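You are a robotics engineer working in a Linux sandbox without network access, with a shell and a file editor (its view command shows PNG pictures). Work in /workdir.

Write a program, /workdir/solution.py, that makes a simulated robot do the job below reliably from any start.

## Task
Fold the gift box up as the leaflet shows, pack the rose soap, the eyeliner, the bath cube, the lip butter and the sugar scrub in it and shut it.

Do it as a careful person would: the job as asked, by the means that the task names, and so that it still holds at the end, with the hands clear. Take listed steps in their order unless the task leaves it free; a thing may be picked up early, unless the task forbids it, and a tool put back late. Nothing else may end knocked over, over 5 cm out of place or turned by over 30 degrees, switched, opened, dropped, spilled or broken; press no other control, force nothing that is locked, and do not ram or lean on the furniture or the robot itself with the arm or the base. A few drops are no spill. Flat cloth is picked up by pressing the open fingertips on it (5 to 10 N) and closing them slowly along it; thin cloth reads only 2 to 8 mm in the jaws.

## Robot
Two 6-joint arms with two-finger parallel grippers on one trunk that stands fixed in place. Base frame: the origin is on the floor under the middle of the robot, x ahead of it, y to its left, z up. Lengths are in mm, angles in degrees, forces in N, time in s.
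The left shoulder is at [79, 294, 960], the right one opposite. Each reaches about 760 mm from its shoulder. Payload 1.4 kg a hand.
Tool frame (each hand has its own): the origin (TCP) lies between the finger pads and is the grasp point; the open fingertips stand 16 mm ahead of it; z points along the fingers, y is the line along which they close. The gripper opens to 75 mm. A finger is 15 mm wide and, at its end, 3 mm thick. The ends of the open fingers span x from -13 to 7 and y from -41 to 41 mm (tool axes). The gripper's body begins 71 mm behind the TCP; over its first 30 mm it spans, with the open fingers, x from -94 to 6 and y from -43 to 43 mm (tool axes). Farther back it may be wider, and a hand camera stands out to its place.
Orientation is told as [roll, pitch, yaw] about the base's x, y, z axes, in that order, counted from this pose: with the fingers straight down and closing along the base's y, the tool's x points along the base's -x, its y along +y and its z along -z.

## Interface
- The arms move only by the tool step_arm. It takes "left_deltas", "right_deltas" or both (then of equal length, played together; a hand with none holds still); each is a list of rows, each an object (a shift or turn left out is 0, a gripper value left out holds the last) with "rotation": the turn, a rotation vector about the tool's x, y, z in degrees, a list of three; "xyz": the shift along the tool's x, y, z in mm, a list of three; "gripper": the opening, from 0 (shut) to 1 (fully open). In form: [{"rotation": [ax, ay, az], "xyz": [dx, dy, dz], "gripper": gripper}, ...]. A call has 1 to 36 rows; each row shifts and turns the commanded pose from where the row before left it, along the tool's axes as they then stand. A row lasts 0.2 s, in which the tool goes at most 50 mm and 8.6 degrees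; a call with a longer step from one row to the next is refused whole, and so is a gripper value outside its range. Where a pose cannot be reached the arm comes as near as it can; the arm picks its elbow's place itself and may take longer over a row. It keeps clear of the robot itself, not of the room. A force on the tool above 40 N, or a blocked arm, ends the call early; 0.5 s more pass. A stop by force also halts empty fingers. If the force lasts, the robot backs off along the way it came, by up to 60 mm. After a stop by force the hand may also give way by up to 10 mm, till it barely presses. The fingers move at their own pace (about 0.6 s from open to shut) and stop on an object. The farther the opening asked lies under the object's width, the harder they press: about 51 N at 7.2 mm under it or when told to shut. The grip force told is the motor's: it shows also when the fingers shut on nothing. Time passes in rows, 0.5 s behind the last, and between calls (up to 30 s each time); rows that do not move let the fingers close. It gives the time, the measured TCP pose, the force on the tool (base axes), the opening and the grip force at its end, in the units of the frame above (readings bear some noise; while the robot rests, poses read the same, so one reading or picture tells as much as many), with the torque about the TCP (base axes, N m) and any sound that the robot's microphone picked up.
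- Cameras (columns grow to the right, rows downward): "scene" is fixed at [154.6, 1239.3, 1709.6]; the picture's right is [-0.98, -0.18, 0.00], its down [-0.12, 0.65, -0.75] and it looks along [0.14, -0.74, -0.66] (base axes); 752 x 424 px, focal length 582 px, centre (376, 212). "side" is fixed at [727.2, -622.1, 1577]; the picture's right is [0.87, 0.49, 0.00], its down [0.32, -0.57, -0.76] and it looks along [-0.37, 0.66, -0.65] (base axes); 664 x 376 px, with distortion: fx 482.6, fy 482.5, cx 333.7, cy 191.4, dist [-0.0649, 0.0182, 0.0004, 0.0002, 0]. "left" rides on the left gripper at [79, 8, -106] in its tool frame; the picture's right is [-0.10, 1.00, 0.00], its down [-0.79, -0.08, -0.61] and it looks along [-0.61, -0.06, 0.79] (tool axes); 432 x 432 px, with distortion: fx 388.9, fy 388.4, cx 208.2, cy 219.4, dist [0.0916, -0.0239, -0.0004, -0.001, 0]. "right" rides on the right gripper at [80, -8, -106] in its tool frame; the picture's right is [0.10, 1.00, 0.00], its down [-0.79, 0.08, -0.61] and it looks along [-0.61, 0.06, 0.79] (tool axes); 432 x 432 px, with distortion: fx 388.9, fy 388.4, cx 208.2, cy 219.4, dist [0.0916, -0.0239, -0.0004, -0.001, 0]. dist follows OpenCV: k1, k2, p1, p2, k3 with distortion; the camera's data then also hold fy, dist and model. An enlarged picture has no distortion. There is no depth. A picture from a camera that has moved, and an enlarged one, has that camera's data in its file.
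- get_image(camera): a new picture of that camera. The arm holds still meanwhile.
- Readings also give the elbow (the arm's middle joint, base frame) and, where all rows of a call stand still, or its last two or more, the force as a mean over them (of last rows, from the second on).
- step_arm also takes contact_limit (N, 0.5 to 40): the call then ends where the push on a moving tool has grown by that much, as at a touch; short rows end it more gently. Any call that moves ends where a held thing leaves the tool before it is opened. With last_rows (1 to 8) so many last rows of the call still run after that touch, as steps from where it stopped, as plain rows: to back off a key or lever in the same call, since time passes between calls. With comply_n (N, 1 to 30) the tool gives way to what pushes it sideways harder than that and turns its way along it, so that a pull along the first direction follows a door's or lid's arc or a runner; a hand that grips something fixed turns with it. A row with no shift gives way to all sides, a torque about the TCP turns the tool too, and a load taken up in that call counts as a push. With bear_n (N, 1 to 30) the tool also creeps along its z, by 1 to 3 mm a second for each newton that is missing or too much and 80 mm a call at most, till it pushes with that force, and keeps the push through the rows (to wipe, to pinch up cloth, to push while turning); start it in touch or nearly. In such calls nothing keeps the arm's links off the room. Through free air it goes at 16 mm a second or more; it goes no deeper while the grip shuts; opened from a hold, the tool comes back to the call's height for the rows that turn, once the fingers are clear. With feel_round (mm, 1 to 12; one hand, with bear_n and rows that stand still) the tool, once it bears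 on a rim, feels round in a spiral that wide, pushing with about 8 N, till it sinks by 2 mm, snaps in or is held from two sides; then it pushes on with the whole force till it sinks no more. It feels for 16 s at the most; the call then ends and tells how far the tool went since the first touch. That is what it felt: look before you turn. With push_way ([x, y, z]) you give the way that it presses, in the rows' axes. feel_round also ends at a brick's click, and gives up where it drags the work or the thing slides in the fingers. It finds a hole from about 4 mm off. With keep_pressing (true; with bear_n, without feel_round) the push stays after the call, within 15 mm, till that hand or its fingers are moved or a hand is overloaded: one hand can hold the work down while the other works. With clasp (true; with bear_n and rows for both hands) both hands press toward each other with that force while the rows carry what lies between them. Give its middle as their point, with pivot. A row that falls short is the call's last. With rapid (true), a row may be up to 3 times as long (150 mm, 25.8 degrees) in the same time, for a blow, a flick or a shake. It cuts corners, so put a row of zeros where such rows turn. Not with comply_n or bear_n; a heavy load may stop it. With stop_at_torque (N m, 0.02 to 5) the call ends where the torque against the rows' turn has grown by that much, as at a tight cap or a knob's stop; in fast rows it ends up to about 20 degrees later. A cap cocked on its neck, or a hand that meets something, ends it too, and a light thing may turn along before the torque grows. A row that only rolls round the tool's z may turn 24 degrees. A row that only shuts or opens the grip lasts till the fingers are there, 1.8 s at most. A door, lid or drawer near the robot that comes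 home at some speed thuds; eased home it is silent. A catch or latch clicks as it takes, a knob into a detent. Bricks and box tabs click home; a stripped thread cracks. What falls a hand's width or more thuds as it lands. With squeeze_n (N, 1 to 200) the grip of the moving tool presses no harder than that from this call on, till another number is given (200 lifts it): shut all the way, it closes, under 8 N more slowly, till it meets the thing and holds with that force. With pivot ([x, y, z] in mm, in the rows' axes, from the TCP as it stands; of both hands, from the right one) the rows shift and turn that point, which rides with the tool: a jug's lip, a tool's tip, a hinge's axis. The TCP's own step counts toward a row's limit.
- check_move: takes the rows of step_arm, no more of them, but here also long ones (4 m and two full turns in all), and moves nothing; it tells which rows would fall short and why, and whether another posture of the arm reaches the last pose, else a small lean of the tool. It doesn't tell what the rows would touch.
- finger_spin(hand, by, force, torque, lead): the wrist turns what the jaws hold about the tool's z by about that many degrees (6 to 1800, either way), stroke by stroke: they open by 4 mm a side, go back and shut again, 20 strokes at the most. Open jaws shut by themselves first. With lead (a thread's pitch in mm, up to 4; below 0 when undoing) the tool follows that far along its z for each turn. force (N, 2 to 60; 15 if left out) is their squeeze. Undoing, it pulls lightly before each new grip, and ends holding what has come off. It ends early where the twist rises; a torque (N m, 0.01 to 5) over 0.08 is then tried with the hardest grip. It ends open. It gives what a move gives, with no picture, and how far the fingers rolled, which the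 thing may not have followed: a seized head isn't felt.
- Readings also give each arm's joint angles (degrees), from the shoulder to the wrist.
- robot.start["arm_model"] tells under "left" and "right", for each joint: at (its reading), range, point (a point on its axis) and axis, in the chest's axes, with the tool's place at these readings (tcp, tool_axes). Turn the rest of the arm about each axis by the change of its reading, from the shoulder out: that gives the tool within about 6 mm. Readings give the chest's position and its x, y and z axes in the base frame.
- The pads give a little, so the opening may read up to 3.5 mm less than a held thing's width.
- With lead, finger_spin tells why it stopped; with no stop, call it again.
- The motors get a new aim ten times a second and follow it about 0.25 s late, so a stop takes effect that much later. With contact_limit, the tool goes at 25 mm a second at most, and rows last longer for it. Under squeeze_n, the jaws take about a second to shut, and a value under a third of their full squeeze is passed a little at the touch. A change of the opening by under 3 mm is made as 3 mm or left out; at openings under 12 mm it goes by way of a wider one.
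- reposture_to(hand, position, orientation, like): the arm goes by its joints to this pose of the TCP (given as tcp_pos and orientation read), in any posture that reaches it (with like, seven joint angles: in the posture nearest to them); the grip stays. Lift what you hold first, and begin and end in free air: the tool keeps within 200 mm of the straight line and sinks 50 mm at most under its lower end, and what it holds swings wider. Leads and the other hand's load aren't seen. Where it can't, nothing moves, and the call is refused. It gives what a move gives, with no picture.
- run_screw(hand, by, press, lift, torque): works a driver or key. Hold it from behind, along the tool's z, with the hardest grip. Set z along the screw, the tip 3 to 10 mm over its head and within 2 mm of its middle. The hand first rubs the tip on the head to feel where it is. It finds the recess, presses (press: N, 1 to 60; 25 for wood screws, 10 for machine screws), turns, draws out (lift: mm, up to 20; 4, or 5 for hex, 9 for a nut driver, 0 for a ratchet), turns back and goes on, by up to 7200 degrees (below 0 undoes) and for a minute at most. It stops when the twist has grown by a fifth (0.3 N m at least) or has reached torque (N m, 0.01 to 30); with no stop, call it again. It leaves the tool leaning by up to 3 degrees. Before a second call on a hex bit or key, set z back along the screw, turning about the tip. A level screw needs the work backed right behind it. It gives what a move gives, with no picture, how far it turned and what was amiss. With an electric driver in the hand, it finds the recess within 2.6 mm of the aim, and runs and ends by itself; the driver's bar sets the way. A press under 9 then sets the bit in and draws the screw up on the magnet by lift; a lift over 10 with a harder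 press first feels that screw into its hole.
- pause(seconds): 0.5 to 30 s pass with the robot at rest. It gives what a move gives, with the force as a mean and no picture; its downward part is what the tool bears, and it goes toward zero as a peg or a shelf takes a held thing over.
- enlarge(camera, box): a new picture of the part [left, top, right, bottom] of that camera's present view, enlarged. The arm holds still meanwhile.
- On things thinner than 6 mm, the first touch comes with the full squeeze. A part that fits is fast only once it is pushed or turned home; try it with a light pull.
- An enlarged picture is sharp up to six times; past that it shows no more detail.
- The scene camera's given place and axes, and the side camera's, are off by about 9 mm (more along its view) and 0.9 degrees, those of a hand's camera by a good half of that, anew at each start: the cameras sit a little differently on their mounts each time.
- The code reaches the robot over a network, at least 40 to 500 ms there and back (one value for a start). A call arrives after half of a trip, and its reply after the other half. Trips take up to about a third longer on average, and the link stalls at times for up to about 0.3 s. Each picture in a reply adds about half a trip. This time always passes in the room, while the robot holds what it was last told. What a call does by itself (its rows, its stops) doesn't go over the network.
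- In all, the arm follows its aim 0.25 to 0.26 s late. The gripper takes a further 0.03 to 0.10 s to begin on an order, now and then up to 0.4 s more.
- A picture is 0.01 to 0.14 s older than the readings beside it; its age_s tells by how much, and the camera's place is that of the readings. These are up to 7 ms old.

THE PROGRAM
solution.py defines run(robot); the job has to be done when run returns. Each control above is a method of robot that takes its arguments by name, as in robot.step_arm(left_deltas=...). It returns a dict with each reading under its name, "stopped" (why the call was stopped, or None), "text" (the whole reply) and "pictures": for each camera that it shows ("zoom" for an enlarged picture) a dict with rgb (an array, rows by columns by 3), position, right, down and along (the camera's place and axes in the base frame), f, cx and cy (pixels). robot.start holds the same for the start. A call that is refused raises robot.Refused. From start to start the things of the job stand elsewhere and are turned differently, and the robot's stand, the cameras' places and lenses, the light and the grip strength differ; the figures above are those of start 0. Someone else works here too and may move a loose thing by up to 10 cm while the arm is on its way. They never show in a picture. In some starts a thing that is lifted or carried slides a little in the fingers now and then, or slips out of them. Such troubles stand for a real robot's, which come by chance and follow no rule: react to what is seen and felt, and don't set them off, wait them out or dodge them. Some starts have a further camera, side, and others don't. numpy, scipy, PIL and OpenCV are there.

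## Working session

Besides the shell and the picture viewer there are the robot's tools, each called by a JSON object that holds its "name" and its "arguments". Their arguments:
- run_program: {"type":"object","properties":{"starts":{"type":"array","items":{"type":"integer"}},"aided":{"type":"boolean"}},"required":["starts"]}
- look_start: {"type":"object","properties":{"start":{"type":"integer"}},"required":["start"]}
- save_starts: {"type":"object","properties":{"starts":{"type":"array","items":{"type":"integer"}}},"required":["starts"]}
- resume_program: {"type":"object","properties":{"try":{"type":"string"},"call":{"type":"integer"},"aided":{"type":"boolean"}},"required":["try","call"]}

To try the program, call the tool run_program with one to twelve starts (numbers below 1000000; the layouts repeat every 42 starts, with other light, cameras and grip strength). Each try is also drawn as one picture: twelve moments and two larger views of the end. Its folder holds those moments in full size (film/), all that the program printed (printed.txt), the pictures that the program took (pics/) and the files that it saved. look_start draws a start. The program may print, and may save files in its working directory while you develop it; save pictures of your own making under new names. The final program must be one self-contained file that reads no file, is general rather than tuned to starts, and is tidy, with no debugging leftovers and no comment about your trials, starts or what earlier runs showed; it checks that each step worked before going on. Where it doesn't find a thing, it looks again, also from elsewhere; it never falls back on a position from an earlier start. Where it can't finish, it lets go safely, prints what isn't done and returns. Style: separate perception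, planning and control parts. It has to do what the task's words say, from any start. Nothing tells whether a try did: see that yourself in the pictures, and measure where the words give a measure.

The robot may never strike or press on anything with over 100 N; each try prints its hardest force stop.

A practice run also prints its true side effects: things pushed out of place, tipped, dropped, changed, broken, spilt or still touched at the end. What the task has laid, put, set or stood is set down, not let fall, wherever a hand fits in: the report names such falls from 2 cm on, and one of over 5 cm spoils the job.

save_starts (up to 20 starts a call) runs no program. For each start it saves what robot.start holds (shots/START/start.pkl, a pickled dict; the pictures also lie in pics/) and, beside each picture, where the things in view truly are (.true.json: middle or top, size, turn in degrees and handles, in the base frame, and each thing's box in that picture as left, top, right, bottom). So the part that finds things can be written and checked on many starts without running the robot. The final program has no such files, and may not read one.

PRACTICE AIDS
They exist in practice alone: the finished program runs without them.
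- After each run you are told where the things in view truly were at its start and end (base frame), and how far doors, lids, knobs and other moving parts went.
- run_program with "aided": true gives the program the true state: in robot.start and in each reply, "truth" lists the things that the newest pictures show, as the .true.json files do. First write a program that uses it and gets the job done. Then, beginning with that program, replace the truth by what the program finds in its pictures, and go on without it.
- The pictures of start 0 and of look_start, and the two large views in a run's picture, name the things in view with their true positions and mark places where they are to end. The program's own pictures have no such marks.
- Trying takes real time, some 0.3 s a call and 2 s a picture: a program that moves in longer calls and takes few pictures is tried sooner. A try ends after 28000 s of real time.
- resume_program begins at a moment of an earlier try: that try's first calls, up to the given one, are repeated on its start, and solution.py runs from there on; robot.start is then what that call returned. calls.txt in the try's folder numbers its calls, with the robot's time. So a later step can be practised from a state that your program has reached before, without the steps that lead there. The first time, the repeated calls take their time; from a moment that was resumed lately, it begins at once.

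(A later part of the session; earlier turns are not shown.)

```bash
cd /workdir && cat src/a_geometry.py src/b_robot.py src/c_box.py
```

```text
"""Fold the gift box, pack the five gifts and shut it.

The file has five parts: geometry, models (robot and box), perception, planning and control.
Lengths are in mm, angles in degrees, forces in N.
"""
import copy
import itertools
import re
from dataclasses import dataclass, field, replace

import cv2
import numpy as np
from scipy import linalg, ndimage, spatial

# ======================================================================================
# Geometry
# ======================================================================================

X, Y, UP = np.eye(3)
TABLE_Z = 740.0


def unit(v):
    v = np.asarray(v, float)
    return v / np.linalg.norm(v, axis=-1, keepdims=True)


def cross(a, b):
    return np.array([a[1] * b[2] - a[2] * b[1], a[2] * b[0] - a[0] * b[2], a[0] * b[1] - a[1] * b[0]])


def sind(angle):
    return np.sin(np.radians(angle))


def cosd(angle):
    return np.cos(np.radians(angle))


def wrap(angle, period=360.0):
    return (angle + period / 2) % period - period / 2


def turn(vector):
    """Rotation matrix of a rotation vector."""
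    return cv2.Rodrigues(np.radians(np.asarray(vector, float)))[0]


def turn_vector(rotation):
    return np.degrees(cv2.Rodrigues(np.ascontiguousarray(rotation))[0].ravel())


def heading(angle):
    return np.array([cosd(angle), sind(angle), 0.0])


def bearing(v):
    return np.degrees(np.arctan2(v[1], v[0]))


def flat(p, z=0.0):
    return np.array([p[0], p[1], z], float)


def polygon_planes(polygon):
    """Outward normals and offsets of the sides of a convex polygon."""
    polygon = np.asarray(polygon, float)
    step = np.roll(polygon, -1, 0) - polygon
    normals = unit(np.stack([step[:, 1], -step[:, 0]], 1))
    normals *= np.sign(((polygon - polygon.mean(0)) * normals).sum(1))[:, None]
    return normals, (normals * polygon).sum(1)


def sample_image(image, pixels):
    """Bilinear values of an image at pixel places of any shape."""
    places = np.asarray(pixels, np.float32).reshape(-1, 2)
    count = len(places)
    places = np.pad(places, ((0, -count % 1024 + 1024 * (count == 0)), (0, 0))).reshape(-1, 1024, 2)
    values = cv2.remap(image, places, None, cv2.INTER_LINEAR, borderMode=cv2.BORDER_REPLICATE)
    return values.reshape(-1, *image.shape[2:])[:count].reshape(np.shape(pixels)[:-1] + image.shape[2:])


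def grid(centre, reach, step):
    """All places within `reach` of a centre, `step` apart on each axis."""
    return np.array(list(itertools.product(*[c + s * np.arange(-round(r / s), round(r / s) + 1)
                                             for c, r, s in zip(centre, reach, step)])))


def put(points, places):
    """Points, given in a thing's own axes, for each of its places (x, y, yaw): places x points x 3."""
    places = np.asarray(places, float)[..., None, :]
    c, s = cosd(places[..., 2]), sind(places[..., 2])
    x, y, z = np.asarray(points, float).T
    return np.stack([places[..., 0] + c * x - s * y, places[..., 1] + s * x + c * y, z + 0 * c], -1)


def beyond_box(points, low, high):
    """Distance of points to an axis-parallel box, negative inside."""
    out = np.maximum(low - points, points - high)
    return np.linalg.norm(np.maximum(out, 0), axis=-1) + np.minimum(out.max(-1), 0)


@dataclass(frozen=True, eq=False)
class Pose:
    """A hand's pose: the point between its fingertips and its axes (z along the fingers, y across the jaws)."""
    point: np.ndarray
    axes: np.ndarray

    @classmethod
    def placing(cls, local, at, axes):
        """The pose that brings a point of the hand to a place."""
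        return cls(at - axes @ local, axes)

    def at(self, local):
        return self.point + self.axes @ local

    def shifted(self, shift):
        return Pose(self.point + shift, self.axes)

    def backed(self, distance):
        return self.shifted(-distance * self.axes[:, 2])

    def turned(self, vector, about):
        rotation = turn(vector)
        return Pose(about + rotation @ (self.point - about), rotation @ self.axes)

    def gap(self, other):
        """Distance and angle to another pose."""
        return np.linalg.norm(other.point - self.point), np.linalg.norm(turn_vector(self.axes.T @ other.axes))

    def toward(self, other, share):
        return Pose(self.point + share * (other.point - self.point),
                    self.axes @ turn(share * turn_vector(self.axes.T @ other.axes)))


def hand_axes(across, tilt=0.0, lean=0.0, flip=1):
    """Axes of a hand that points down and closes along `across`.

    `tilt` swings the wrist away from `across`, `lean` swings it toward the hand's camera,
    and `flip` (1 or -1) picks the side on which the camera stands.
    """
    y = flip * across
    upright = np.stack([cross(y, -UP), y, -UP], 1)
    return turn(cross(across, UP) * tilt) @ upright @ turn(-Y * lean)


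@dataclass(frozen=True, eq=False)
class Camera:
    """A pinhole camera; the columns of `axes` are its right, down and along directions."""
    position: np.ndarray
    axes: np.ndarray
    focal: np.ndarray
    centre: np.ndarray
    dist: np.ndarray
    size: np.ndarray

    @classmethod
    def of(cls, picture):
        axes = np.stack([picture[k] for k in ("right", "down", "along")], 1).astype(float)
        u, _, vt = np.linalg.svd(axes)
        return cls(np.array(picture["position"], float), u @ vt,
                   np.array([picture["f"], picture.get("fy", picture["f"])], float),
                   np.array([picture["cx"], picture["cy"]], float),
                   np.array(picture.get("dist", np.zeros(5)), float),
                   np.array(picture["rgb"].shape[1::-1]))

    def placed(self, position, axes):
        return replace(self, position=position, axes=axes)

    def nudged(self, change):
        """The camera shifted and turned by six numbers in its own axes."""
        return self.placed(self.position + self.axes @ change[:3], self.axes @ turn(change[3:]))

    def depth(self, points):
        return (points - self.position) @ self.axes[:, 2]

    def project(self, points):
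        local = (points - self.position) @ self.axes
        xy = local[..., :2] / np.maximum(local[..., 2:], 1.0)
        if self.dist.any():
            k1, k2, p1, p2, k3 = self.dist
            x, y = xy[..., 0], xy[..., 1]
            r2 = np.minimum(x * x + y * y, 1.5)
            gain = 1 + r2 * (k1 + r2 * (k2 + r2 * k3))
            xy = np.stack([x * gain + 2 * p1 * x * y + p2 * (r2 + 2 * x * x),
                           y * gain + p1 * (r2 + 2 * y * y) + 2 * p2 * x * y], -1)
        return xy * self.focal + self.centre

    def rays(self, pixels):
        pixels = np.asarray(pixels, float)
        matrix = np.array([[self.focal[0], 0, self.centre[0]], [0, self.focal[1], self.centre[1]], [0, 0, 1]])
        xy = cv2.undistortPoints(pixels.reshape(-1, 1, 2), matrix, self.dist).reshape(pixels.shape)
        return np.concatenate([xy, np.ones_like(xy[..., :1])], -1) @ self.axes.T

    def on_level(self, pixels, z):
        rays = self.rays(pixels)
        return self.position + rays * ((z - self.position[2]) / np.minimum(rays[..., 2:], -1e-3))

    def frame(self, points, border):
        """The part of the picture (left, top, right, bottom) around some points."""
        pixels = self.project(points)
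        return np.clip([pixels.min(0) - border, pixels.max(0) + border], 0, self.size - 1).astype(int).ravel().tolist()

    def shows(self, pixels, border=2.0):
        return ((pixels > border) & (pixels < self.size - 1 - border)).all(-1)


# ======================================================================================
# Models: the robot
# ======================================================================================
# An arm is described in its zero posture, with the upper arm upright and the hand pointing ahead.

SIGN = {"left": 1, "right": -1}
OTHER = {"left": "right", "right": "left"}
JAWS = 75.0
TIP_AHEAD = 16.0
ZERO_JOINTS = np.array([0.0, 0.0, 90.0, 0.0, 90.0, 0.0])
JOINT_LOW = np.array([-148.0, -88.0, 22.0, -88.0, 2.0, -118.0])
JOINT_HIGH = np.array([173.0, 118.0, 175.0, 88.0, 178.0, 118.0])
JOINT_POINTS = np.array([[60, 0, -40.9], [80, 0, 0], [80, 0, 264], [325, 0, 324], [399, 0, 363.5], [434.3, 0, 324]])
JOINT_AXES = {side: np.array([[0, 0, -s], Y, Y, Y, [0, 0, s], [-s, 0, 0]], float) for side, s in SIGN.items()}
ZERO_HAND = Pose(np.array([565.3 + TIP_AHEAD, 0.0, 280.0]), np.array([[0.0, 0, 1], [0, 1, 0], [-1, 0, 0]]))
SHOULDER = {side: np.array([60.0, 300.0 * s, 960.0]) for side, s in SIGN.items()}
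LENS = {side: np.array([79.5, 8.0 * s, -122.0]) for side, s in SIGN.items()}
LENS_ALONG = {side: unit([-0.61, -0.06 * s, 0.79]) for side, s in SIGN.items()}
MASSES = ((1, (80, 0, 132), 1.3), (2, (200, 0, 320), 1.0), (3, (380, 0, 350), 0.46), (4, (420, 0, 324), 0.35),
          (5, (495, 0, 322), 1.1))
MOTOR_GIVE = np.degrees(1 / np.array([300.0, 350.0, 300.0, 20.0, 10.0, 13.0]))  # degrees for each N m
GEAR_GIVE = np.array([0.12, 0.04, 0.07, 0.45, 0.57, 0.31])  # the part that the readings don't show
_SPIN = {side: np.array([np.cross(np.eye(3), a) for a in axes]) for side, axes in JOINT_AXES.items()}


def link_frames(side, joints):
    """Rotation and origin of the six links, for one posture or many."""
    joints = np.asarray(joints, float)
    angles = np.radians(joints - ZERO_JOINTS)[..., None, None]
    turns = np.eye(3) + np.sin(angles) * _SPIN[side] + (1 - np.cos(angles)) * (_SPIN[side] @ _SPIN[side])
    rotation, origin = np.eye(3), SHOULDER[side] * [0, 1, 1]
    rotations, origins = [], []
    for i, point in enumerate(JOINT_POINTS):
        turned = rotation @ turns[..., i, :, :]
        rotation, origin = turned, origin + (rotation - turned) @ point
        rotations.append(rotation)
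        origins.append(origin)
    return np.stack(rotations, -3), np.stack(origins, -2)


def hand_pose(side, joints):
    rotations, origins = link_frames(side, joints)
    return Pose(origins[5] + rotations[5] @ ZERO_HAND.point, rotations[5] @ ZERO_HAND.axes)


def joint_lines(side, joints):
    """Axis of each joint and a point on it."""
    rotations, origins = link_frames(side, joints)
    return (np.einsum("nij,nj->ni", rotations, JOINT_AXES[side]),
            origins + np.einsum("nij,nj->ni", rotations, JOINT_POINTS))


def joint_torques(side, joints, force, at):
    axes, points = joint_lines(side, joints)
    return (axes * np.cross(at - points, force)).sum(1) / 1000


def sag(side, joints):
    """How far the joints give under the arm's own weight."""
    rotations, origins = link_frames(side, joints)
    return GEAR_GIVE * sum(joint_torques(side, joints, -9.81 * mass * UP, origins[link] + rotations[link] @ centre)
                           * (np.arange(6) <= link) for link, centre, mass in MASSES)


def solve_joints(side, pose):
    """The joint angles for a pose; beyond the arm's reach they lie outside their range."""
    upper, fore, crook = 264.0, np.hypot(245, 60), np.degrees(np.arctan2(60, 245))
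    wrist = pose.at([-44.0, 0.0, -166.3 - TIP_AHEAD]) - SHOULDER[side]
    yaw = bearing(wrist)
    m = turn(-UP * yaw) @ pose.axes @ ZERO_HAND.axes.T
    pitch = np.degrees(np.arctan2(-m[2, 0], m[0, 0]))
    swing = np.degrees(np.arcsin(np.clip(m[1, 0], -1, 1)))
    roll = np.degrees(np.arctan2(-m[1, 2], m[1, 1]))
    ahead, up = np.hypot(wrist[0], wrist[1]) - 20 - 74 * cosd(pitch), wrist[2] + 74 * sind(pitch)
    span = np.clip(np.hypot(ahead, up), 20, upper + fore - 0.01)
    shoulder = np.degrees(np.arctan2(ahead, up) - np.arccos((upper**2 + span**2 - fore**2) / (2 * upper * span)))
    elbow = 180 + crook - np.degrees(np.arccos((upper**2 + fore**2 - span**2) / (2 * upper * fore)))
    elbow -= (np.hypot(ahead, up) - span) / 4
    s = SIGN[side]
    return np.array([-s * yaw, shoulder, elbow, pitch - shoulder - elbow + 90, 90 + s * swing, -s * roll])


def joint_room(joints):
    """How far the tightest joint is from its limit."""
    return np.minimum(joints - JOINT_LOW, JOINT_HIGH - joints).min(-1)


def _spheres():
    """Rows of link, centre, radius, jaw (-1, 1, or 0 for none) and part."""
    rows = [(0, (60, 0, -55), 48), (1, (80, 0, 0), 55), *[(1, (80, 0, z), 40) for z in (70, 130, 190)],
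            (2, (80, 0, 264), 58), (2, (125, 0, 315), 48), *[(2, (x, 0, 324), 36) for x in (185, 230, 275)],
            (3, (325, 0, 324), 48), (3, (360, 0, 360), 38), (3, (399, 0, 392), 45), (4, (408, 0, 324), 40)]
    rows = [(link, centre, radius, 0, 0 if link < 2 else 1) for link, centre, radius in rows]
    body = [((-44, 0, -132), 33), ((85, 0, -128), 25), ((52, 0, -130), 13), ((22, 0, -128), 14)]
    body += [((x, y, -103), 20) for x in (-76, -44, -12) for y in (-26, 0, 26)]
    rows += [(5, ZERO_HAND.at(centre), radius, 0, 2) for centre, radius in body]
    for jaw in (-1, 1):
        for depth, radius, places in ((3, 3, (4, -4)), (14, 4, (3, -6, -14)), (28, 5, (2, -8, -17, -26)),
                                      (44, 7, (0, -12, -24, -37)), (62, 11, (-3, -19, -35, -52)),
                                      (80, 13, (-8, -32, -56, -80))):
            rows += [(5, ZERO_HAND.at([x, jaw * (radius - 1), -depth]), radius, jaw, 4 if depth < 70 else 3)
                     for x in places]
    return [np.array(column) for column in zip(*rows)]


SPHERE_LINK, SPHERE_CENTRE, RADII, SPHERE_JAW, SPHERE_PART = _spheres()
UPPER_ARM, HAND, FINGERS = SPHERE_PART == 0, SPHERE_PART >= 2, SPHERE_PART == 4


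def arm_spheres(side, joints, opening):
    """Centres of the spheres that cover an arm, for one posture or many."""
    rotations, origins = link_frames(side, joints)
    centres = SPHERE_CENTRE + (np.asarray(opening, float)[..., None] * SPHERE_JAW / 2)[..., None] * Y
    return origins[..., SPHERE_LINK, :] + (rotations[..., SPHERE_LINK, :, :] @ centres[..., None])[..., 0]


class ArmModel:
    """An arm as it truly is. Its errors: shift (3) and tilt (2) of its foot, and an offset for each joint.

    Postures are given as the motors read them.
    """
    USUAL_SAG = np.array([0.0, 0.35, 0.45, 0.15, 0.0, 0.0])

    def __init__(self, side, errors):
        self.side, self.offsets = side, errors[5:11]
        self.tilt = turn(flat(errors[3:5]))
        self.shift = errors[:3] + SHOULDER[side] - self.tilt @ SHOULDER[side]

    def _placed(self, points):
        return points @ self.tilt.T + self.shift

    def _joints(self, posture):
        return posture + self.offsets + sag(self.side, posture)

    def pose(self, posture):
        pose = hand_pose(self.side, self._joints(posture))
        return Pose(self._placed(pose.point), self.tilt @ pose.axes)

    def spheres(self, postures, opening):
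        return self._placed(arm_spheres(self.side, postures + self.offsets + self.USUAL_SAG, opening))

    def twists(self, posture):
        """The twist (turn, shift) by which each error moves the hand."""
        axes, points = joint_lines(self.side, self._joints(posture))
        lines = [(X, SHOULDER[self.side]), (Y, SHOULDER[self.side]), *zip(axes @ self.tilt.T, self._placed(points))]
        return [[0, 0, 0, *axis] for axis in np.eye(3)] + [np.radians([*axis, *cross(at, axis)]) for axis, at in lines]

    def posture(self, pose, exact=False):
        joints = solve_joints(self.side, Pose((pose.point - self.shift) @ self.tilt, self.tilt.T @ pose.axes))
        return joints - self.offsets - (sag(self.side, joints) if exact else self.USUAL_SAG)

    def give(self, posture, force, contact):
        """How far beyond a posture the motors must aim so that a point of the hand presses with a force."""
        if not np.any(force):
            return np.zeros(6)
        return (MOTOR_GIVE + GEAR_GIVE) * joint_torques(self.side, posture, force, hand_pose(self.side, posture).at(contact))

    def stiffness(self, posture):
        """Force for each mm by which the fingertips are aimed under a level that they rest on."""
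        torques = np.array([joint_torques(self.side, posture, axis, hand_pose(self.side, posture).point) for axis in np.eye(3)])
        return np.linalg.inv(1000 * torques * np.radians(MOTOR_GIVE + GEAR_GIVE) @ torques.T)[2, 2]


def beyond_trunk(points):
    """Distance to the plate that carries the arms and to the mast on it."""
    plate = beyond_box(points, np.array([-45.0, -450, 850]), np.array([165.0, 450, 893]))
    return np.minimum(plate, np.hypot(points[..., 0] + 50, points[..., 1]) - 45)


# ======================================================================================
# Models: the box
# ======================================================================================
# The flat blank has the axes u (to the box's right) and v (to its back); w is across the card.

CARD = 3.0
FLOOR_Z = TABLE_Z + CARD


@dataclass(frozen=True, eq=False)
class Panel:
    """A convex panel. Its first side is the crease to its parent; `cut` lists its cut edges as polylines."""
    parent: str
    hinge: tuple
    outward: tuple
    outline: tuple
    cut: tuple

    def mirrored(self, parent):
        def flip(points):
            return tuple((-u, v) for u, v in points)
        return Panel(parent, *flip((self.hinge, self.outward)), flip(self.outline), tuple(map(flip, self.cut)))


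def _panels():
    def both(*lines):
        return lines + tuple(tuple((-u, v) for u, v in line) for line in lines)

    def trapezium(a, b):
        return ((-a[0], a[1]), a, b, (-b[0], b[1]))

    def ear(s):
        rim = ((132.7, 84.6 * s), (132.7, 123.5 * s), (122.4, 143.5 * s), (84.4, 143.5 * s), (84.4, 84.6 * s))
        return Panel("right side", (108.0, 83.2 * s), (0, s), ((84.4, 83.2 * s), (132.7, 83.2 * s)) + rim[1:-1], (rim,))

    wing = ((77.6, 145.7), (85.9, 147.7), (94.7, 153.3), (104.6, 164.0), (113.3, 177.8), (122.2, 195.8),
            (122.2, 278.6), (77.6, 296.3))
    right = {
        "side": Panel("base", (81.5, 0.0), (1, 0), ((81.5, -84.6), (81.5, 84.6), (134.6, 84.6), (134.6, -84.6)),
                      (((134.6, -84.6), (134.6, 84.6)),)),
        "front ear": ear(-1), "back ear": ear(1),
        "wing": Panel("lid", (76.8, 237.0), (1, 0), wing[-1:] + wing[:-1], (wing,))}
    panels = {
        "base": Panel(None, (0.0, 0.0), (0, 1), trapezium((81.5, -86.5), (81.5, 86.5)), ()),
        "front": Panel("base", (0.0, -86.5), (0, -1), trapezium((82.8, -86.5), (82.8, -141.0)),
                       both(((82.8, -88.0), (82.8, -141.0)))),
        "top": Panel("front", (0.0, -139.5), (0, -1), trapezium((79.0, -139.5), (79.0, -146.3)), ()),
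        "inner": Panel("top", (0.0, -146.3), (0, -1), trapezium((79.0, -146.3), (76.0, -197.4)),
                       both(((79.0, -146.3), (76.0, -197.4), (63.0, -197.4)), ((60.1, -200.5), (29.5, -200.5)))
                       + (((26.0, -197.4), (-26.0, -197.4)),)),
        "back": Panel("base", (0.0, 86.5), (0, 1), trapezium((81.7, 86.5), (81.7, 139.8)),
                      both(((81.7, 88.0), (81.7, 139.8)))),
        "lid": Panel("back", (0.0, 139.5), (0, 1), trapezium((77.4, 139.5), (77.4, 302.4)), ()),
        "tuck": Panel("lid", (0.0, 302.4), (0, 1), trapezium((72.1, 302.4), (60.5, 347.3)),
                      (((72.1, 304.0), (60.5, 347.3), (-60.5, 347.3), (-72.1, 304.0)),))}
    for name, panel in right.items():
        panels["right " + name] = panel
        panels["left " + name] = panel.mirrored(panel.parent.replace("right", "left"))
    return panels


PANELS = _panels()
NAMES = list(PANELS)
INDEX = {name: i for i, name in enumerate(NAMES)}
SLOTS = [((s * 26.8, -81.7), (s * 62.5, -81.7), (s * 62.5, -78.0), (s * 26.8, -78.0)) for s in (1, -1)]
_PLANES = [polygon_planes(panel.outline) for panel in PANELS.values()]
SIDE_NORMALS = np.array([np.resize(n, (8, 2)) for n, _ in _PLANES])
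SIDE_OFFSETS = np.array([np.resize(d, 8) for _, d in _PLANES])


class Box:
    """The box's state: x, y and yaw of its base, then the angle of each crease."""

    def __init__(self, values):
        self.values = np.array(values, float)
        self.axes = turn(UP * self.values[2])
        self.centre = flat(self.values, TABLE_Z + CARD / 2)
        rotations, origins = [self.axes], [self.centre]
        for name, angle in zip(NAMES[1:], self.values[3:]):
            panel = PANELS[name]
            rotation, origin = rotations[INDEX[panel.parent]], origins[INDEX[panel.parent]]
            hinge = flat(panel.hinge)
            bent = rotation @ turn([panel.outward[1] * angle, -panel.outward[0] * angle, 0])
            rotations.append(bent)
            origins.append(origin + (rotation - bent) @ hinge)
        self.rotations, self.origins = np.array(rotations), np.array(origins)

    @classmethod
    def blank(cls, x, y, yaw):
        return cls([x, y, yaw] + [0] * (len(NAMES) - 1))

    @staticmethod
    def slot(name):
        return 2 + INDEX[name]

    def __getitem__(self, name):
        return self.values[self.slot(name)]

    @property
    def place(self):
        return self.values[:3]

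    def moved(self, place):
        return Box(np.concatenate([place, self.values[3:]]))

    def bent(self, angles):
        values = self.values.copy()
        for name, angle in angles.items():
            values[self.slot(name)] = angle
        return Box(values)

    def at(self, u, v, height=0.0):
        """A point in the base's axes, at a height over the table."""
        return flat(self.centre + self.axes @ [u, v, 0], TABLE_Z + height)

    def local(self, points):
        return (points - flat(self.centre, TABLE_Z)) @ self.axes

    def holds(self, place):
        """Whether a place lies on the box's floor."""
        return np.abs(self.local(flat(place))[:2]).max() < 78

    def on(self, name, u, v, w=0.0):
        """Where a point of the flat blank is now."""
        return self.origins[INDEX[name]] + self.rotations[INDEX[name]] @ [u, v, w]

    def carry(self, owners, points):
        return self.origins[owners] + np.einsum("nij,nj->ni", self.rotations[owners], points)

    def in_panels(self, points):
        """Points in the axes of each panel: panels x points x 3."""
        return (points[None] - self.origins[:, None]) @ self.rotations

    @staticmethod
    def beyond_outline(local):
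        """How far points, given for each panel, lie outside its outline."""
        return (local[..., :2] @ SIDE_NORMALS.transpose(0, 2, 1) - SIDE_OFFSETS[:, None]).max(-1)

    def distances(self, points):
        """Distance of points to each panel: panels x points."""
        local = self.in_panels(points)
        return np.hypot(np.maximum(self.beyond_outline(local), 0), local[..., 2]) - CARD / 2

    def crossings(self, eye, points, slack=0.0):
        """Where the rays from `eye` through points meet each panel, in mm behind the points (inf: not at all)."""
        start = self.in_panels(eye[None])
        way = self.in_panels(points) - start
        share = -start[..., 2] / np.where(np.abs(way[..., 2]) < 1e-6, 1e-6, way[..., 2])
        hit = (self.beyond_outline(start + way * share[..., None]) < slack) & (share > 0)
        return np.where(hit, (share - 1) * np.linalg.norm(points - eye, axis=1), np.inf)

    def corners(self, names=NAMES):
        return np.array([self.on(name, u, v) for name in names for u, v in PANELS[name].outline])


# ======================================================================================
# Models: the other things on the table
# ======================================================================================

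LEAFLET_SLOPE = np.array([cosd(60), 0.0, sind(60)])
LEAFLET = np.array([TABLE_Z * UP + s * 203 * Y + h * 293 * LEAFLET_SLOPE for s, h in ((-1, 0), (1, 0), (1, 1), (-1, 1))])


def beyond_leaflet(points, place):
    """Distance to the wedge that the leaflet's stand fills."""
    local = (points - flat(place, TABLE_Z)) @ turn(UP * place[2])
    depth, width, _ = LEAFLET[2]
    return np.max([local @ cross(LEAFLET_SLOPE, Y), local[..., 0] - depth - 15, np.abs(local[..., 1]) - width], 0)


@dataclass(eq=False)
class Gift:
    """A gift: its size and range of hues (none for black), and once it is found its place (x, y, yaw) and level."""
    name: str
    size: tuple
    round: bool
    hues: tuple
    place: np.ndarray = None
    level: float = TABLE_Z

    @property
    def radius(self):
        return self.size[0] / 2 if self.round else np.hypot(*self.size[:2]) / 2

    @property
    def period(self):
        return 90 if self.size[0] < 1.2 * self.size[1] else 180

    @property
    def middle(self):
        return flat(self.place, self.level + self.size[2] / 2)

    def found(self, place, level):
        """Take a new place; of the turns that look alike, the one nearest to the last is kept."""
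        if self.place is not None:
            place = flat(place, self.place[2] + (0 if self.round else wrap(place[2] - self.place[2], self.period)))
        self.place, self.level = place, level

    def rim(self):
        """Points around its foot and the outward directions there, in its own axes."""
        if self.round:
            outward = np.array([heading(angle) for angle in range(0, 360, 15)])
            return outward * self.radius, outward
        outward = np.repeat([X, Y, -X, -Y], 6, 0)
        along = np.cross(UP, outward) * np.tile(np.linspace(-0.8, 0.8, 6), 4)[:, None]
        return (outward + along) * self.size / 2, outward

    def distance(self, points):
        local = (points - flat(self.place, self.level)) @ turn(UP * self.place[2])
        if self.round:
            local = np.stack([np.hypot(local[..., 0], local[..., 1]), 0 * local[..., 0], local[..., 2]], -1)
        high = np.multiply(self.size, [0.5, 0.5, 1])
        return beyond_box(local, high * [-1, -1, 0], high)


def all_gifts():
    return [Gift("rose soap", (60, 40, 20), False, (315, 361)), Gift("eyeliner", (75, 20, 18), False, None),
            Gift("bath cube", (40, 36, 20), False, (85, 197)), Gift("lip butter", (38, 38, 19), True, (33, 70)),
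            Gift("sugar scrub", (42, 42, 20), True, (200, 232))]
```

```bash
cd /workdir && cat src/d_views.py src/e_belief.py
```

```text
# ======================================================================================
# Perception: pictures
# ======================================================================================

FINGER_CORNERS = np.array([[9, -2, 3], [9, 5, 3], [-9, -2, 3], [-9, 5, 3], [9, 29, -62], [-58, -2, -54], [-96, -2, -78],
                           [-96, 24, -78], [9, -2, -80], [9, 30, -80]], float)
FINGERTIP = np.array([7.0, 1.5, 0.0])
PINK = np.array([1, -2, 1], np.float32)


def between(values, low, high, soft):
    """1 well inside a range, 0 well outside it."""
    return np.clip(np.minimum(values - low, high - values) / soft + 0.5, 0, 1)


class View:
    """A picture with what the robot's joints and jaws read when it was taken."""

    def __init__(self, name, picture, postures, openings):
        self.name, self.told, self.postures, self.openings = name, Camera.of(picture), postures, openings
        if name in SIGN:
            hand = hand_pose(name, postures[name])
            self.mount = Pose((self.told.position - hand.point) @ hand.axes, hand.axes.T @ self.told.axes)
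        self.rgb = cv2.GaussianBlur(picture["rgb"].astype(np.float32), (0, 0), 0.8)
        self.tone = np.ascontiguousarray(self.rgb[..., 2])
        glare = np.clip((self.tone - 205) / 50, 0, 1) * (self.rgb[..., 0] > 242)
        self.pinkness = cv2.blur(np.log(self.rgb + 8) @ PINK + 0.2 * glare * (self.rgb[..., 1] < 0.93 * self.tone), (3, 3))
        relative = (self.rgb + 8) / cv2.GaussianBlur(self.rgb + 8, (0, 0), 4)
        self.detail = np.dstack([relative @ PINK, relative[..., 1]])
        self.free = np.ones_like(self.tone)

    def camera(self, errors):
        """The camera as it truly stands, and the twist (turn, shift) by which each error moves it.

        A camera has six errors of its mount: shift and turn. A hand's camera has its arm's errors before these.
        """
        camera, twists = self.told, []
        if self.name in SIGN:
            model, posture = ArmModel(self.name, errors), self.postures[self.name]
            pose = model.pose(posture)
            camera, twists = camera.placed(pose.at(self.mount.point), pose.axes @ self.mount.axes), model.twists(posture)
        camera = camera.nudged(errors[-6:])
        twists += [[0, 0, 0, *axis] for axis in camera.axes.T]
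        twists += [np.radians([*axis, *cross(camera.position, axis)]) for axis in camera.axes.T]
        return camera, np.array(twists)

    def moved(self, postures):
        """The view that this hand's camera would have with the arms in other postures, for planning."""
        view = copy.copy(self)
        view.postures = postures
        return view

    def mask_robot(self, camera, models):
        """Mark the pixels that the robot may cover."""
        self.free = np.ones_like(self.tone)
        for side, model in models.items():
            if side == self.name:
                pose = model.pose(self.postures[side])
                for jaw in (-1, 1):
                    corners = (FINGER_CORNERS + Y * self.openings[side] / 2) * [1, jaw, 1] @ pose.axes.T + pose.point
                    outline = cv2.convexHull(camera.project(corners).astype(np.int32))
                    cv2.fillConvexPoly(self.free, outline, 0)
                    cv2.polylines(self.free, [outline], True, 0, 8)
                self.free[-int(0.2 * camera.size[1]):] = 0
                continue
            centres = model.spheres(self.postures[side], self.openings[side])
            for pixel, depth, radius in zip(camera.project(centres), camera.depth(centres), RADII):
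                if depth > 40:
                    cv2.circle(self.free, pixel.astype(int), int((radius + 10) * camera.focal[0] / depth), 0, -1)

    def usable(self, camera, pixels):
        return camera.shows(pixels) & (sample_image(self.free, pixels) > 0.99)

    def contrast(self, edges, pixels, normals, shifts):
        """How well the picture shows some edges when they are shifted along their normals: about 1 where it does."""
        places = pixels[:, None] + shifts[..., None] * normals[:, None]
        taps = np.array([[s * normals + t * normals[:, ::-1] * [1, -1] for t in (-2.5, 0, 2.5)] for s in (-1.3, 1.3)])
        before, after = sample_image(self.detail, places + taps[..., None, :]).mean(1)
        weights = np.stack([5 * (edges.kind != SHADE), edges.shade * np.choose(edges.kind, (2, 0, 3))], 1)
        card = between(sample_image(self.pinkness, places - 3.5 * normals[:, None]), 0.3, np.inf, 0.14)
        return ((before - after) * weights[:, None]).sum(-1) * card

    def fingertip(self, pixel):
        """The end of a finger that stands dark against the card near a pixel, or None."""
        left, top = np.maximum(np.round(pixel).astype(int) - 28, 0)
        tone, pinkness = (image[top:top + 56, left:left + 56] for image in (self.tone, self.pinkness))
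        card = (pinkness > 0.33) & (tone > 75)
        if not card[:4].all() or card[:40, [0, -1]].mean() < 0.9:
            return None
        level = (np.median(tone[:4]) + tone.min()) / 2
        count, labels = cv2.connectedComponents((tone < level).astype(np.uint8))
        rows, columns = np.nonzero(labels)
        if count != 2 or not 6 < rows.min() < 44:
            return None
        end = rows < rows.min() + 4
        return np.array([left + columns[end].mean(), top + rows.min() - 0.5])


def rim_points(corners, inset, count=14):
    """Pairs of points just inside and just outside a convex outline."""
    inside, outside = [], []
    for a, b in zip(corners, np.roll(corners, -1, 0)):
        along, inward = unit(b - a), corners.mean(0) - a
        inward = unit(inward - along * (inward @ along))
        points = a + np.outer((np.arange(count) + 0.5) / count, b - a)
        inside.append(points + inset * inward)
        outside.append(points - inset * inward)
    return np.vstack(inside), np.vstack(outside)


def outline_scores(view, camera, image, inside, outside, places, cap=1.0):
    """For each place of a rigid thing, how much higher the image is inside its outline than outside: -1 to 1."""
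    a, b = (camera.project(put(points, places)) for points in (inside, outside))
    step = np.clip((sample_image(image, a) - sample_image(image, b)) / cap, -1, 1)
    return (step * view.usable(camera, a) * view.usable(camera, b)).mean(1)


def _edge_samples():
    """Rows of panel, point, outward direction and crease (0 for a cut edge), every 6 mm along all edges."""
    rows = []

    def add(name, line, outward_of, crease=0):
        for a, b in zip(map(flat, line), map(flat, line[1:])):
            outward = unit(cross(b - a, UP))
            outward *= np.sign(outward @ outward_of(a))
            count = max(1, round(np.linalg.norm(b - a) / 6))
            rows.extend((INDEX[name], a + (b - a) * (i + 0.5) / count, outward, crease) for i in range(count))

    for name, panel in PANELS.items():
        middle = flat(np.mean(panel.outline, 0))
        for line in panel.cut:
            add(name, line, lambda point: point - middle)
        if panel.parent:
            add(name, panel.outline[:2], lambda point: -flat(panel.outward), INDEX[name])
            add(panel.parent, panel.outline[:2], lambda point: flat(panel.outward), INDEX[name])
    for slot in SLOTS:
        add("base", slot + slot[:1], lambda point: flat(np.mean(slot, 0)) - point)
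    return [np.array(column) for column in zip(*rows)]


EDGE_PANEL, EDGE_POINT, EDGE_OUTWARD, EDGE_CREASE = _edge_samples()
BELOW = np.eye(len(NAMES), dtype=bool)  # BELOW[a, b]: panel b moves with the crease of panel a
for _name in NAMES[1:]:
    BELOW[:, INDEX[_name]] |= BELOW[:, INDEX[PANELS[_name].parent]]
OUTLINE, CUT_FACE, SHADE = range(3)


@dataclass
class Edges:
    """Places where a camera should see a face of the card end: against the room, at a cut face, or against a darker face.

    The less a face looks upward, the darker it is; `shade` tells by how much the far side of an edge is darker.
    """
    panel: np.ndarray
    points: np.ndarray
    away: np.ndarray
    kind: np.ndarray
    shade: np.ndarray
    cut: np.ndarray

    @classmethod
    def of(cls, box, eye, panels=None):
        chosen = slice(None) if panels is None else panels[EDGE_PANEL]
        panel, cut = EDGE_PANEL[chosen], EDGE_CREASE[chosen] == 0
        inner = np.sign(box.in_panels(eye[None])[:, :, 2])
        faces = box.rotations[:, :, 2] * inner
        outward, face = np.einsum("nij,nj->ni", box.rotations[panel], EDGE_OUTWARD[chosen]), faces[panel]
        mitre = np.tan(np.radians(np.r_[0, np.clip(box.values[3:], 0, 110)] / 2))[EDGE_CREASE[chosen], None] * CARD / 2
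        middle = box.carry(panel, EDGE_POINT[chosen]) - outward * mitre * np.where(inner[panel] > 0, 1, -0.4)
        sight = unit(eye - middle)
        facing, cut_seen = (face * sight).sum(1), (outward * sight).sum(1) * cut
        away = unit(outward * facing[:, None] - face * (outward * sight).sum(1, keepdims=True) + 1e-9)
        near, far = middle + face * CARD / 2, middle - face * CARD / 2
        within = box.crossings(eye, near - 1.2 * away)
        beyond = box.crossings(eye, np.where(cut_seen[:, None] > 0, far, near) + away * (2.5 - cut[:, None]))
        open_air, gap = np.isinf(beyond.min(0)), beyond.min(0)
        shown = (within.argmin(0) == panel) & np.isfinite(within.min(0)) & ((gap > 0) | ~cut & (gap > -12))
        behind = np.where(open_air, 0, faces[beyond.argmin(0), 2].clip(0))
        shade, slot, strip = face[:, 2].clip(0) - behind, cut & (panel == 0), cut_seen > 0.35
        kind = np.select([slot, open_air, strip], [SHADE, OUTLINE, CUT_FACE], SHADE)
        shade = np.select([slot, strip], [1, face[:, 2].clip(0)], shade)
        first = shown & ((kind != SHADE) | (np.where(cut, np.abs(shade), shade) > 0.3))
        second = strip & ~slot & ~open_air & (gap > 1) & (box.crossings(eye, middle + outward).min(0) > -2)
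        parts = ((panel, panel), (near, far), (away, -away), (kind, 0 * kind + CUT_FACE), (shade, behind), (cut, cut))
        return cls(*[np.concatenate([a[first], b[second]]) for a, b in parts])

    def only(self, keep):
        return Edges(*[values[keep] for values in vars(self).values()])

    def seen(self, view, camera):
        """The edges that lie in the picture, their pixels and normals there, and how far they move there for each mm."""
        pixels = camera.project(self.points)
        keep = view.usable(camera, pixels) & (camera.depth(self.points) > 40)
        edges = self.only(keep)
        slopes = (camera.project(edges.points[:, None] + np.eye(3)) - pixels[keep, None]).transpose(0, 2, 1)
        normals = unit(np.einsum("nij,nj->ni", slopes, edges.away) + 1e-9)
        return edges, pixels[keep], normals, np.einsum("ni,nij->nj", normals, slopes)


def box_twists(box):
    """The twist by which each of the box's values moves the panels below it."""
    twists = [[0, 0, 0, *X], [0, 0, 0, *Y], np.radians([*UP, *cross(box.centre, UP)])]
    for name in NAMES[1:]:
        panel = PANELS[name]
        axis = box.rotations[INDEX[name]] @ cross(flat(panel.outward), UP)
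        twists.append(np.radians([*axis, *cross(box.on(name, *panel.hinge), axis)]))
    return np.array(twists)


def twist_slopes(points, gradients, twists):
    """Change of measurements with given gradients when their points are moved by each twist."""
    return np.hstack([np.cross(points, gradients), gradients]) @ twists.T


# ======================================================================================
# Perception: one estimate of the box and of the errors of arms and cameras
# ======================================================================================

MOUNT_SPREAD, MOUNT_PLAY = [2.5, 3.5, 5.5, 0.4, 0.4, 0.4], [0.15, 0.15, 0.15, 0.02, 0.02, 0.02]
ARM_SPREAD = [7.0, 5.0, 2.5, 0.45, 0.7, 0.6, 0.8, 0.8, 2.6, 1.3, 2.8] + MOUNT_SPREAD
ARM_PLAY = np.array([0.1, 0.1, 0.1, 0.01, 0.01, 0.1, 0.04, 0.04, 0.1, 0.1, 0.06] + MOUNT_PLAY)
FIXED_SPREAD = [6.0, 6.0, 10.0, 0.7, 0.7, 0.7]
FIXED_PLAY = np.array([0.3, 0.3, 0.5, 0.02, 0.02, 0.02])
BOX_VALUES = 2 + len(NAMES)
_ENDS = np.cumsum([0, BOX_VALUES] + 2 * [len(ARM_SPREAD)] + 2 * [len(FIXED_SPREAD)])
BLOCKS = {name: slice(*_ENDS[i:i + 2]) for i, name in enumerate(("box", "left", "right", "scene", "side"))}
EDGE_STEP = 0.3
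GOOD_FIT = 0.6
DOUBT = 6.0
SWEEPS = {name: np.arange(-14 if "ear" in name else 0, 126, 2.0) for name in NAMES[1:] if name != "top"}
SWEEPS.update(front=np.arange(0, 100, 1.5), back=np.arange(0, 95, 0.8), lid=np.arange(-10, 96, 0.8))


class Belief:
    """Mean and covariance, refined with each picture by fitting the box's edges."""

    def __init__(self):
        spread = [200, 200, 40] + [0.2] * (BOX_VALUES - 3) + 2 * ARM_SPREAD + 2 * FIXED_SPREAD
        self.mean, self.covariance = np.zeros(len(spread)), np.diag(np.square(spread))
        self.evidence, self.support = {}, {}

    @property
    def box(self):
        return Box(self.mean[:BOX_VALUES])

    def spread(self, name):
        return np.sqrt(self.covariance[Box.slot(name), Box.slot(name)])

    def model(self, side):
        return ArmModel(side, self.mean[BLOCKS[side]])

    def camera(self, view):
        return view.camera(self.mean[BLOCKS[view.name]])[0]

    def mask(self, view):
        view.mask_robot(self.camera(view), {side: self.model(side) for side in SIGN})

    def loosen(self, slots, spreads):
        self.covariance[slots, slots] += np.square(spreads)

    def expect_place(self, place, shift, yaw):
        self.mean[:3] = place
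        self.loosen([0, 1, 2], [shift, shift, yaw])

    def expect_angle(self, name, angle, spread):
        slot = Box.slot(name)
        self.mean[slot] = angle
        self.covariance[slot], self.covariance[:, slot] = 0, 0
        self.loosen(slot, spread)
        self.evidence[name], self.support[name] = 0, 0

    def expect(self, angles=None):
        """Allow for what a hand's work may have done to the box; `angles` gives mean and spread for some creases."""
        self.expect_place(self.box.place, 8, 3)
        self.evidence, self.support = {}, {}
        self.loosen(np.arange(3, BOX_VALUES), np.where(self.mean[3:BOX_VALUES] > 8, 0.7, 0.3))
        for name, (angle, spread) in (angles or {}).items():
            self.expect_angle(name, angle, spread)

    def find_blank(self, view):
        """Search the whole table for the flat blank; tells how well it was found."""
        self.mask(view)
        camera = self.camera(view)
        points, outward = outline_of(Box.blank(0, 0, 0), UP * 1e5, None, 3)
        place, score = np.array([430.0, 200, 0]), 0
        for inset, reach, step in ((22, (240, 360, 180), (30, 30, 9)), (8, (32, 32, 9), (8, 8, 3))):
            places = grid(place, reach, step)
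            scores = card_scores(view, camera, points, inset * outward, places)
            place, score = places[scores.argmax()], scores.max()
        self.mean[:3] = place
        return score

    def update(self, view, reach=0.0):
        """Fit a picture; gives the share of the expected edges that it shows. A poor fit changes nothing.

        The box is first searched for, as far as the doubt about it goes and `reach` beyond.
        """
        self.mask(view)
        block, play = BLOCKS[view.name], ARM_PLAY if view.name in SIGN else FIXED_PLAY
        size, known = len(self.mean), copy.deepcopy(self)
        state = np.concatenate([self.mean, 0 * play])
        state[:3] = self._search_place(view, reach)
        share = 0.0
        for radius in (12, 8, 5, None, 5, 3.5, 3, 3):
            camera, twists = view.camera(state[block] + state[size:])
            box = Box(state[:BOX_VALUES])
            if radius is None:
                state[:BOX_VALUES] = known._search_angles(view, camera, box).values
                continue
            prior = np.concatenate([known.mean, 0 * play])
            weights = linalg.block_diag(np.linalg.inv(known.covariance), np.diag(play**-2))
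            edges, pixels, normals, gradients = Edges.of(box, camera.position, known.sure_panels()).seen(view, camera)
            if len(pixels) < 15:
                return 0.0
            offsets, found = self._nearest_steps(view, edges, pixels, normals, radius)
            slopes = np.zeros((len(offsets), len(state)))
            slopes[:, :BOX_VALUES] = twist_slopes(edges.points, gradients, box_twists(box))
            slopes[:, 3:BOX_VALUES] *= BELOW[1:, edges.panel].T
            slopes[:, block] = slopes[:, size:] = -twist_slopes(edges.points, gradients, twists)
            noise = np.hypot(max(radius / 5, 0.6), np.linalg.norm(gradients, axis=1) * np.where(edges.cut, 0.55 - 0.3 * edges.shade, 0.9))
            tips = self._fingertip_terms(view, camera, twists, state)
            step = np.zeros_like(state)
            for _ in range(5):
                misfit = (offsets - slopes @ step) / noise
                trust = found / (1 + (misfit / 1.5)**2)**2 / noise**2 / 5
                information = weights + slopes.T @ (slopes * trust[:, None]) + tips[0]
                step = np.linalg.solve(information, slopes.T @ (trust * offsets) + tips[1] + weights @ (prior - state))
            state += step
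            if radius <= 5:
                share = np.mean(found & (np.abs(misfit) < 2.5)) + 1e-6
        if share > GOOD_FIT:
            self.evidence, self.support = known.evidence, known.support
            self.mean, self.covariance = state[:size], np.linalg.inv(information)[:size, :size]
        return share

    def promise(self, view):
        """How much a view would tell: the gain in information, and more if it shows panels that are in doubt."""
        block, box = BLOCKS[view.name], self.box
        camera, twists = view.camera(self.mean[block])
        self.mask(view)
        edges, _, _, gradients = Edges.of(box, camera.position).seen(view, camera)
        moving = twist_slopes(edges.points, gradients, box_twists(box))
        moving[:, 3:] *= BELOW[1:, edges.panel].T
        slopes = np.hstack([moving, -twist_slopes(edges.points, gradients, twists)]) / 2
        slots = np.r_[BLOCKS["box"], block]
        play = np.diag(np.r_[np.zeros(BOX_VALUES), ARM_PLAY if view.name in SIGN else FIXED_PLAY]**2)
        gain = np.linalg.slogdet(np.eye(len(slots)) + slopes.T @ slopes @ (self.covariance[np.ix_(slots, slots)] + play))[1]
        gain -= np.linalg.slogdet(np.eye(len(slots)) + slopes.T @ slopes @ play)[1]
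        telling = (np.abs(moving[:, 3:]) > 0.25)[edges.cut].sum(0)
        return gain / 2 + 2 * np.tanh(telling / 20)[self.doubts()[3:] > 2].sum()

    def doubts(self):
        """The spread of the box's values, as far as it doesn't come from the errors of arms and cameras."""
        return np.sqrt(np.diag(np.linalg.inv(np.linalg.inv(self.covariance)[:BOX_VALUES, :BOX_VALUES])))

    def sure_panels(self, given=None):
        doubtful = np.array([False] + [self.spread(name) > DOUBT and name != given for name in NAMES[1:]])
        return ~BELOW[doubtful].any(0)

    @staticmethod
    def _nearest_steps(view, edges, pixels, normals, radius):
        shifts = np.arange(-radius - 1, radius + 1.1, 0.5)
        contrast = view.contrast(edges, pixels, normals, shifts[None])
        best = np.clip((contrast * np.exp(-0.5 * (shifts / radius)**2)).argmax(1), 1, len(shifts) - 2)
        before, peak, after = (contrast[np.arange(len(best)), best + k] for k in (-1, 0, 1))
        fine = np.clip(0.5 * (before - after) / np.minimum(before - 2 * peak + after, -1e-6), -1, 1)
        return shifts[best] + 0.5 * fine + 0.2, peak > EDGE_STEP

    def _fingertip_terms(self, view, camera, twists, state):
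        """What the fingertips in a hand's own picture tell about its camera's mount."""
        information, pull = np.zeros((len(state), len(state))), np.zeros(len(state))
        if view.name in SIGN and view.openings[view.name] > JAWS - 3:
            block = BLOCKS[view.name]
            pose = ArmModel(view.name, state[block] + state[len(self.mean):]).pose(view.postures[view.name])
            for jaw in (-1, 1):
                tip = pose.at((FINGERTIP + Y * view.openings[view.name] / 2) * [1, jaw, 1])
                pixel = camera.project(tip)
                found = view.fingertip(pixel)
                if found is not None:
                    slopes = np.zeros((2, len(state)))
                    gradients = (camera.project(tip + np.eye(3)) - pixel).T
                    slopes[:, block.stop - 6:block.stop] = -twist_slopes(tip, gradients, twists[-6:])
                    trust = 0.2 / (1 + np.sum((found - pixel)**2) / 100)
                    information += trust * slopes.T @ slopes
                    pull += trust * slopes.T @ (found - pixel)
        return information, pull

    def _search_place(self, view, reach):
        camera, twists = view.camera(self.mean[BLOCKS[view.name]])
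        box = self.box
        edges, _, _, gradients = Edges.of(box, camera.position, self.sure_panels()).seen(view, camera)
        if np.sum(edges.kind == OUTLINE) < 15:
            return box.place
        slopes = np.zeros((len(gradients), len(self.mean)))
        slopes[:, :3] = twist_slopes(edges.points, gradients, box_twists(box)[:3])
        slopes[:, BLOCKS[view.name]] = -twist_slopes(edges.points, gradients, twists)
        doubt = np.sqrt(((slopes @ self.covariance) * slopes).sum(1)) / np.linalg.norm(gradients, axis=1)
        reach = min(reach + 2.5 * np.percentile(doubt, 80), 130)
        points, outward = outline_of(box, camera.position, self.sure_panels(), 2)
        place = box.place
        while reach > 3:
            step = max(reach / 6, 2)
            places = grid(place, (reach, reach, min(reach / 3.5, 25)), (step, step, step / 2.5))
            scores = card_scores(view, camera, points, (0.5 * step + 1.5) * outward, places)
            place = places[(scores * (1 - 0.1 * np.linalg.norm((places - place)[:, :2], axis=1) / reach)).argmax()]
            reach = 1.5 * step if step > 2 else 0
        return place

    def _search_angles(self, view, camera, box):
        """Try each crease that is in doubt through its range, and take the angle once the pictures so far agree on one.

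        A crease also comes into doubt when the pictures lack its panel's edges.
        """
        for name, angles in SWEEPS.items():
            if not self.sure_panels()[INDEX[PANELS[name].parent]]:
                continue
            if self.spread(name) <= DOUBT:
                self.support[name] = self.support.get(name, 0) + edge_support(view, camera, box, np.array(NAMES) == name)
                if self.support[name] > -6:
                    continue
                self.expect_angle(name, box[name], 15)
            panels = self.sure_panels(name)
            self.evidence[name] = self.evidence.get(name, 0) + np.array(
                [edge_support(view, camera, box.bent({name: angle}), panels, BELOW[INDEX[name]]) for angle in angles])
            whole, own = self.evidence[name].T
            scores = whole - np.minimum(((angles - box[name]) / self.spread(name))**2, 5)
            likely = scores > scores.max() - 4
            if own[scores.argmax()] > 4 and np.ptp(np.flatnonzero(likely)) < 11:
                angle = np.average(angles, weights=np.exp(scores - scores.max()) * likely)
                self.expect_angle(name, angle, 2.5 * (angles[1] - angles[0]))
                box = box.bent({name: angle})
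        return box


def outline_of(box, eye, panels, stride):
    """Points on the box's outline against the room, and the directions out of it, in the box's own axes."""
    edges = Edges.of(box, eye, panels)
    edges = edges.only(np.flatnonzero(edges.kind == OUTLINE)[::stride])
    return box.local(edges.points) + UP * TABLE_Z, edges.away @ box.axes


def card_scores(view, camera, points, outward, places):
    return outline_scores(view, camera, view.pinkness.clip(0.2, 0.5), points - outward, points + outward, places, 0.25)


def edge_support(view, camera, box, panels, part=None):
    """How many more of the edges of some panels a picture shows than it lacks."""
    edges, pixels, normals, gradients = Edges.of(box, camera.position, panels).seen(view, camera)
    shifts = np.outer(0.7 + 1.2 * np.linalg.norm(gradients, axis=1), np.linspace(-1, 1, 5))
    shown = np.clip(view.contrast(edges, pixels, normals, shifts).max(1) / (2 * EDGE_STEP), 0, 1) - 0.55
    return shown.sum() if part is None else (shown.sum(), shown[part[edges.panel]].sum())
```

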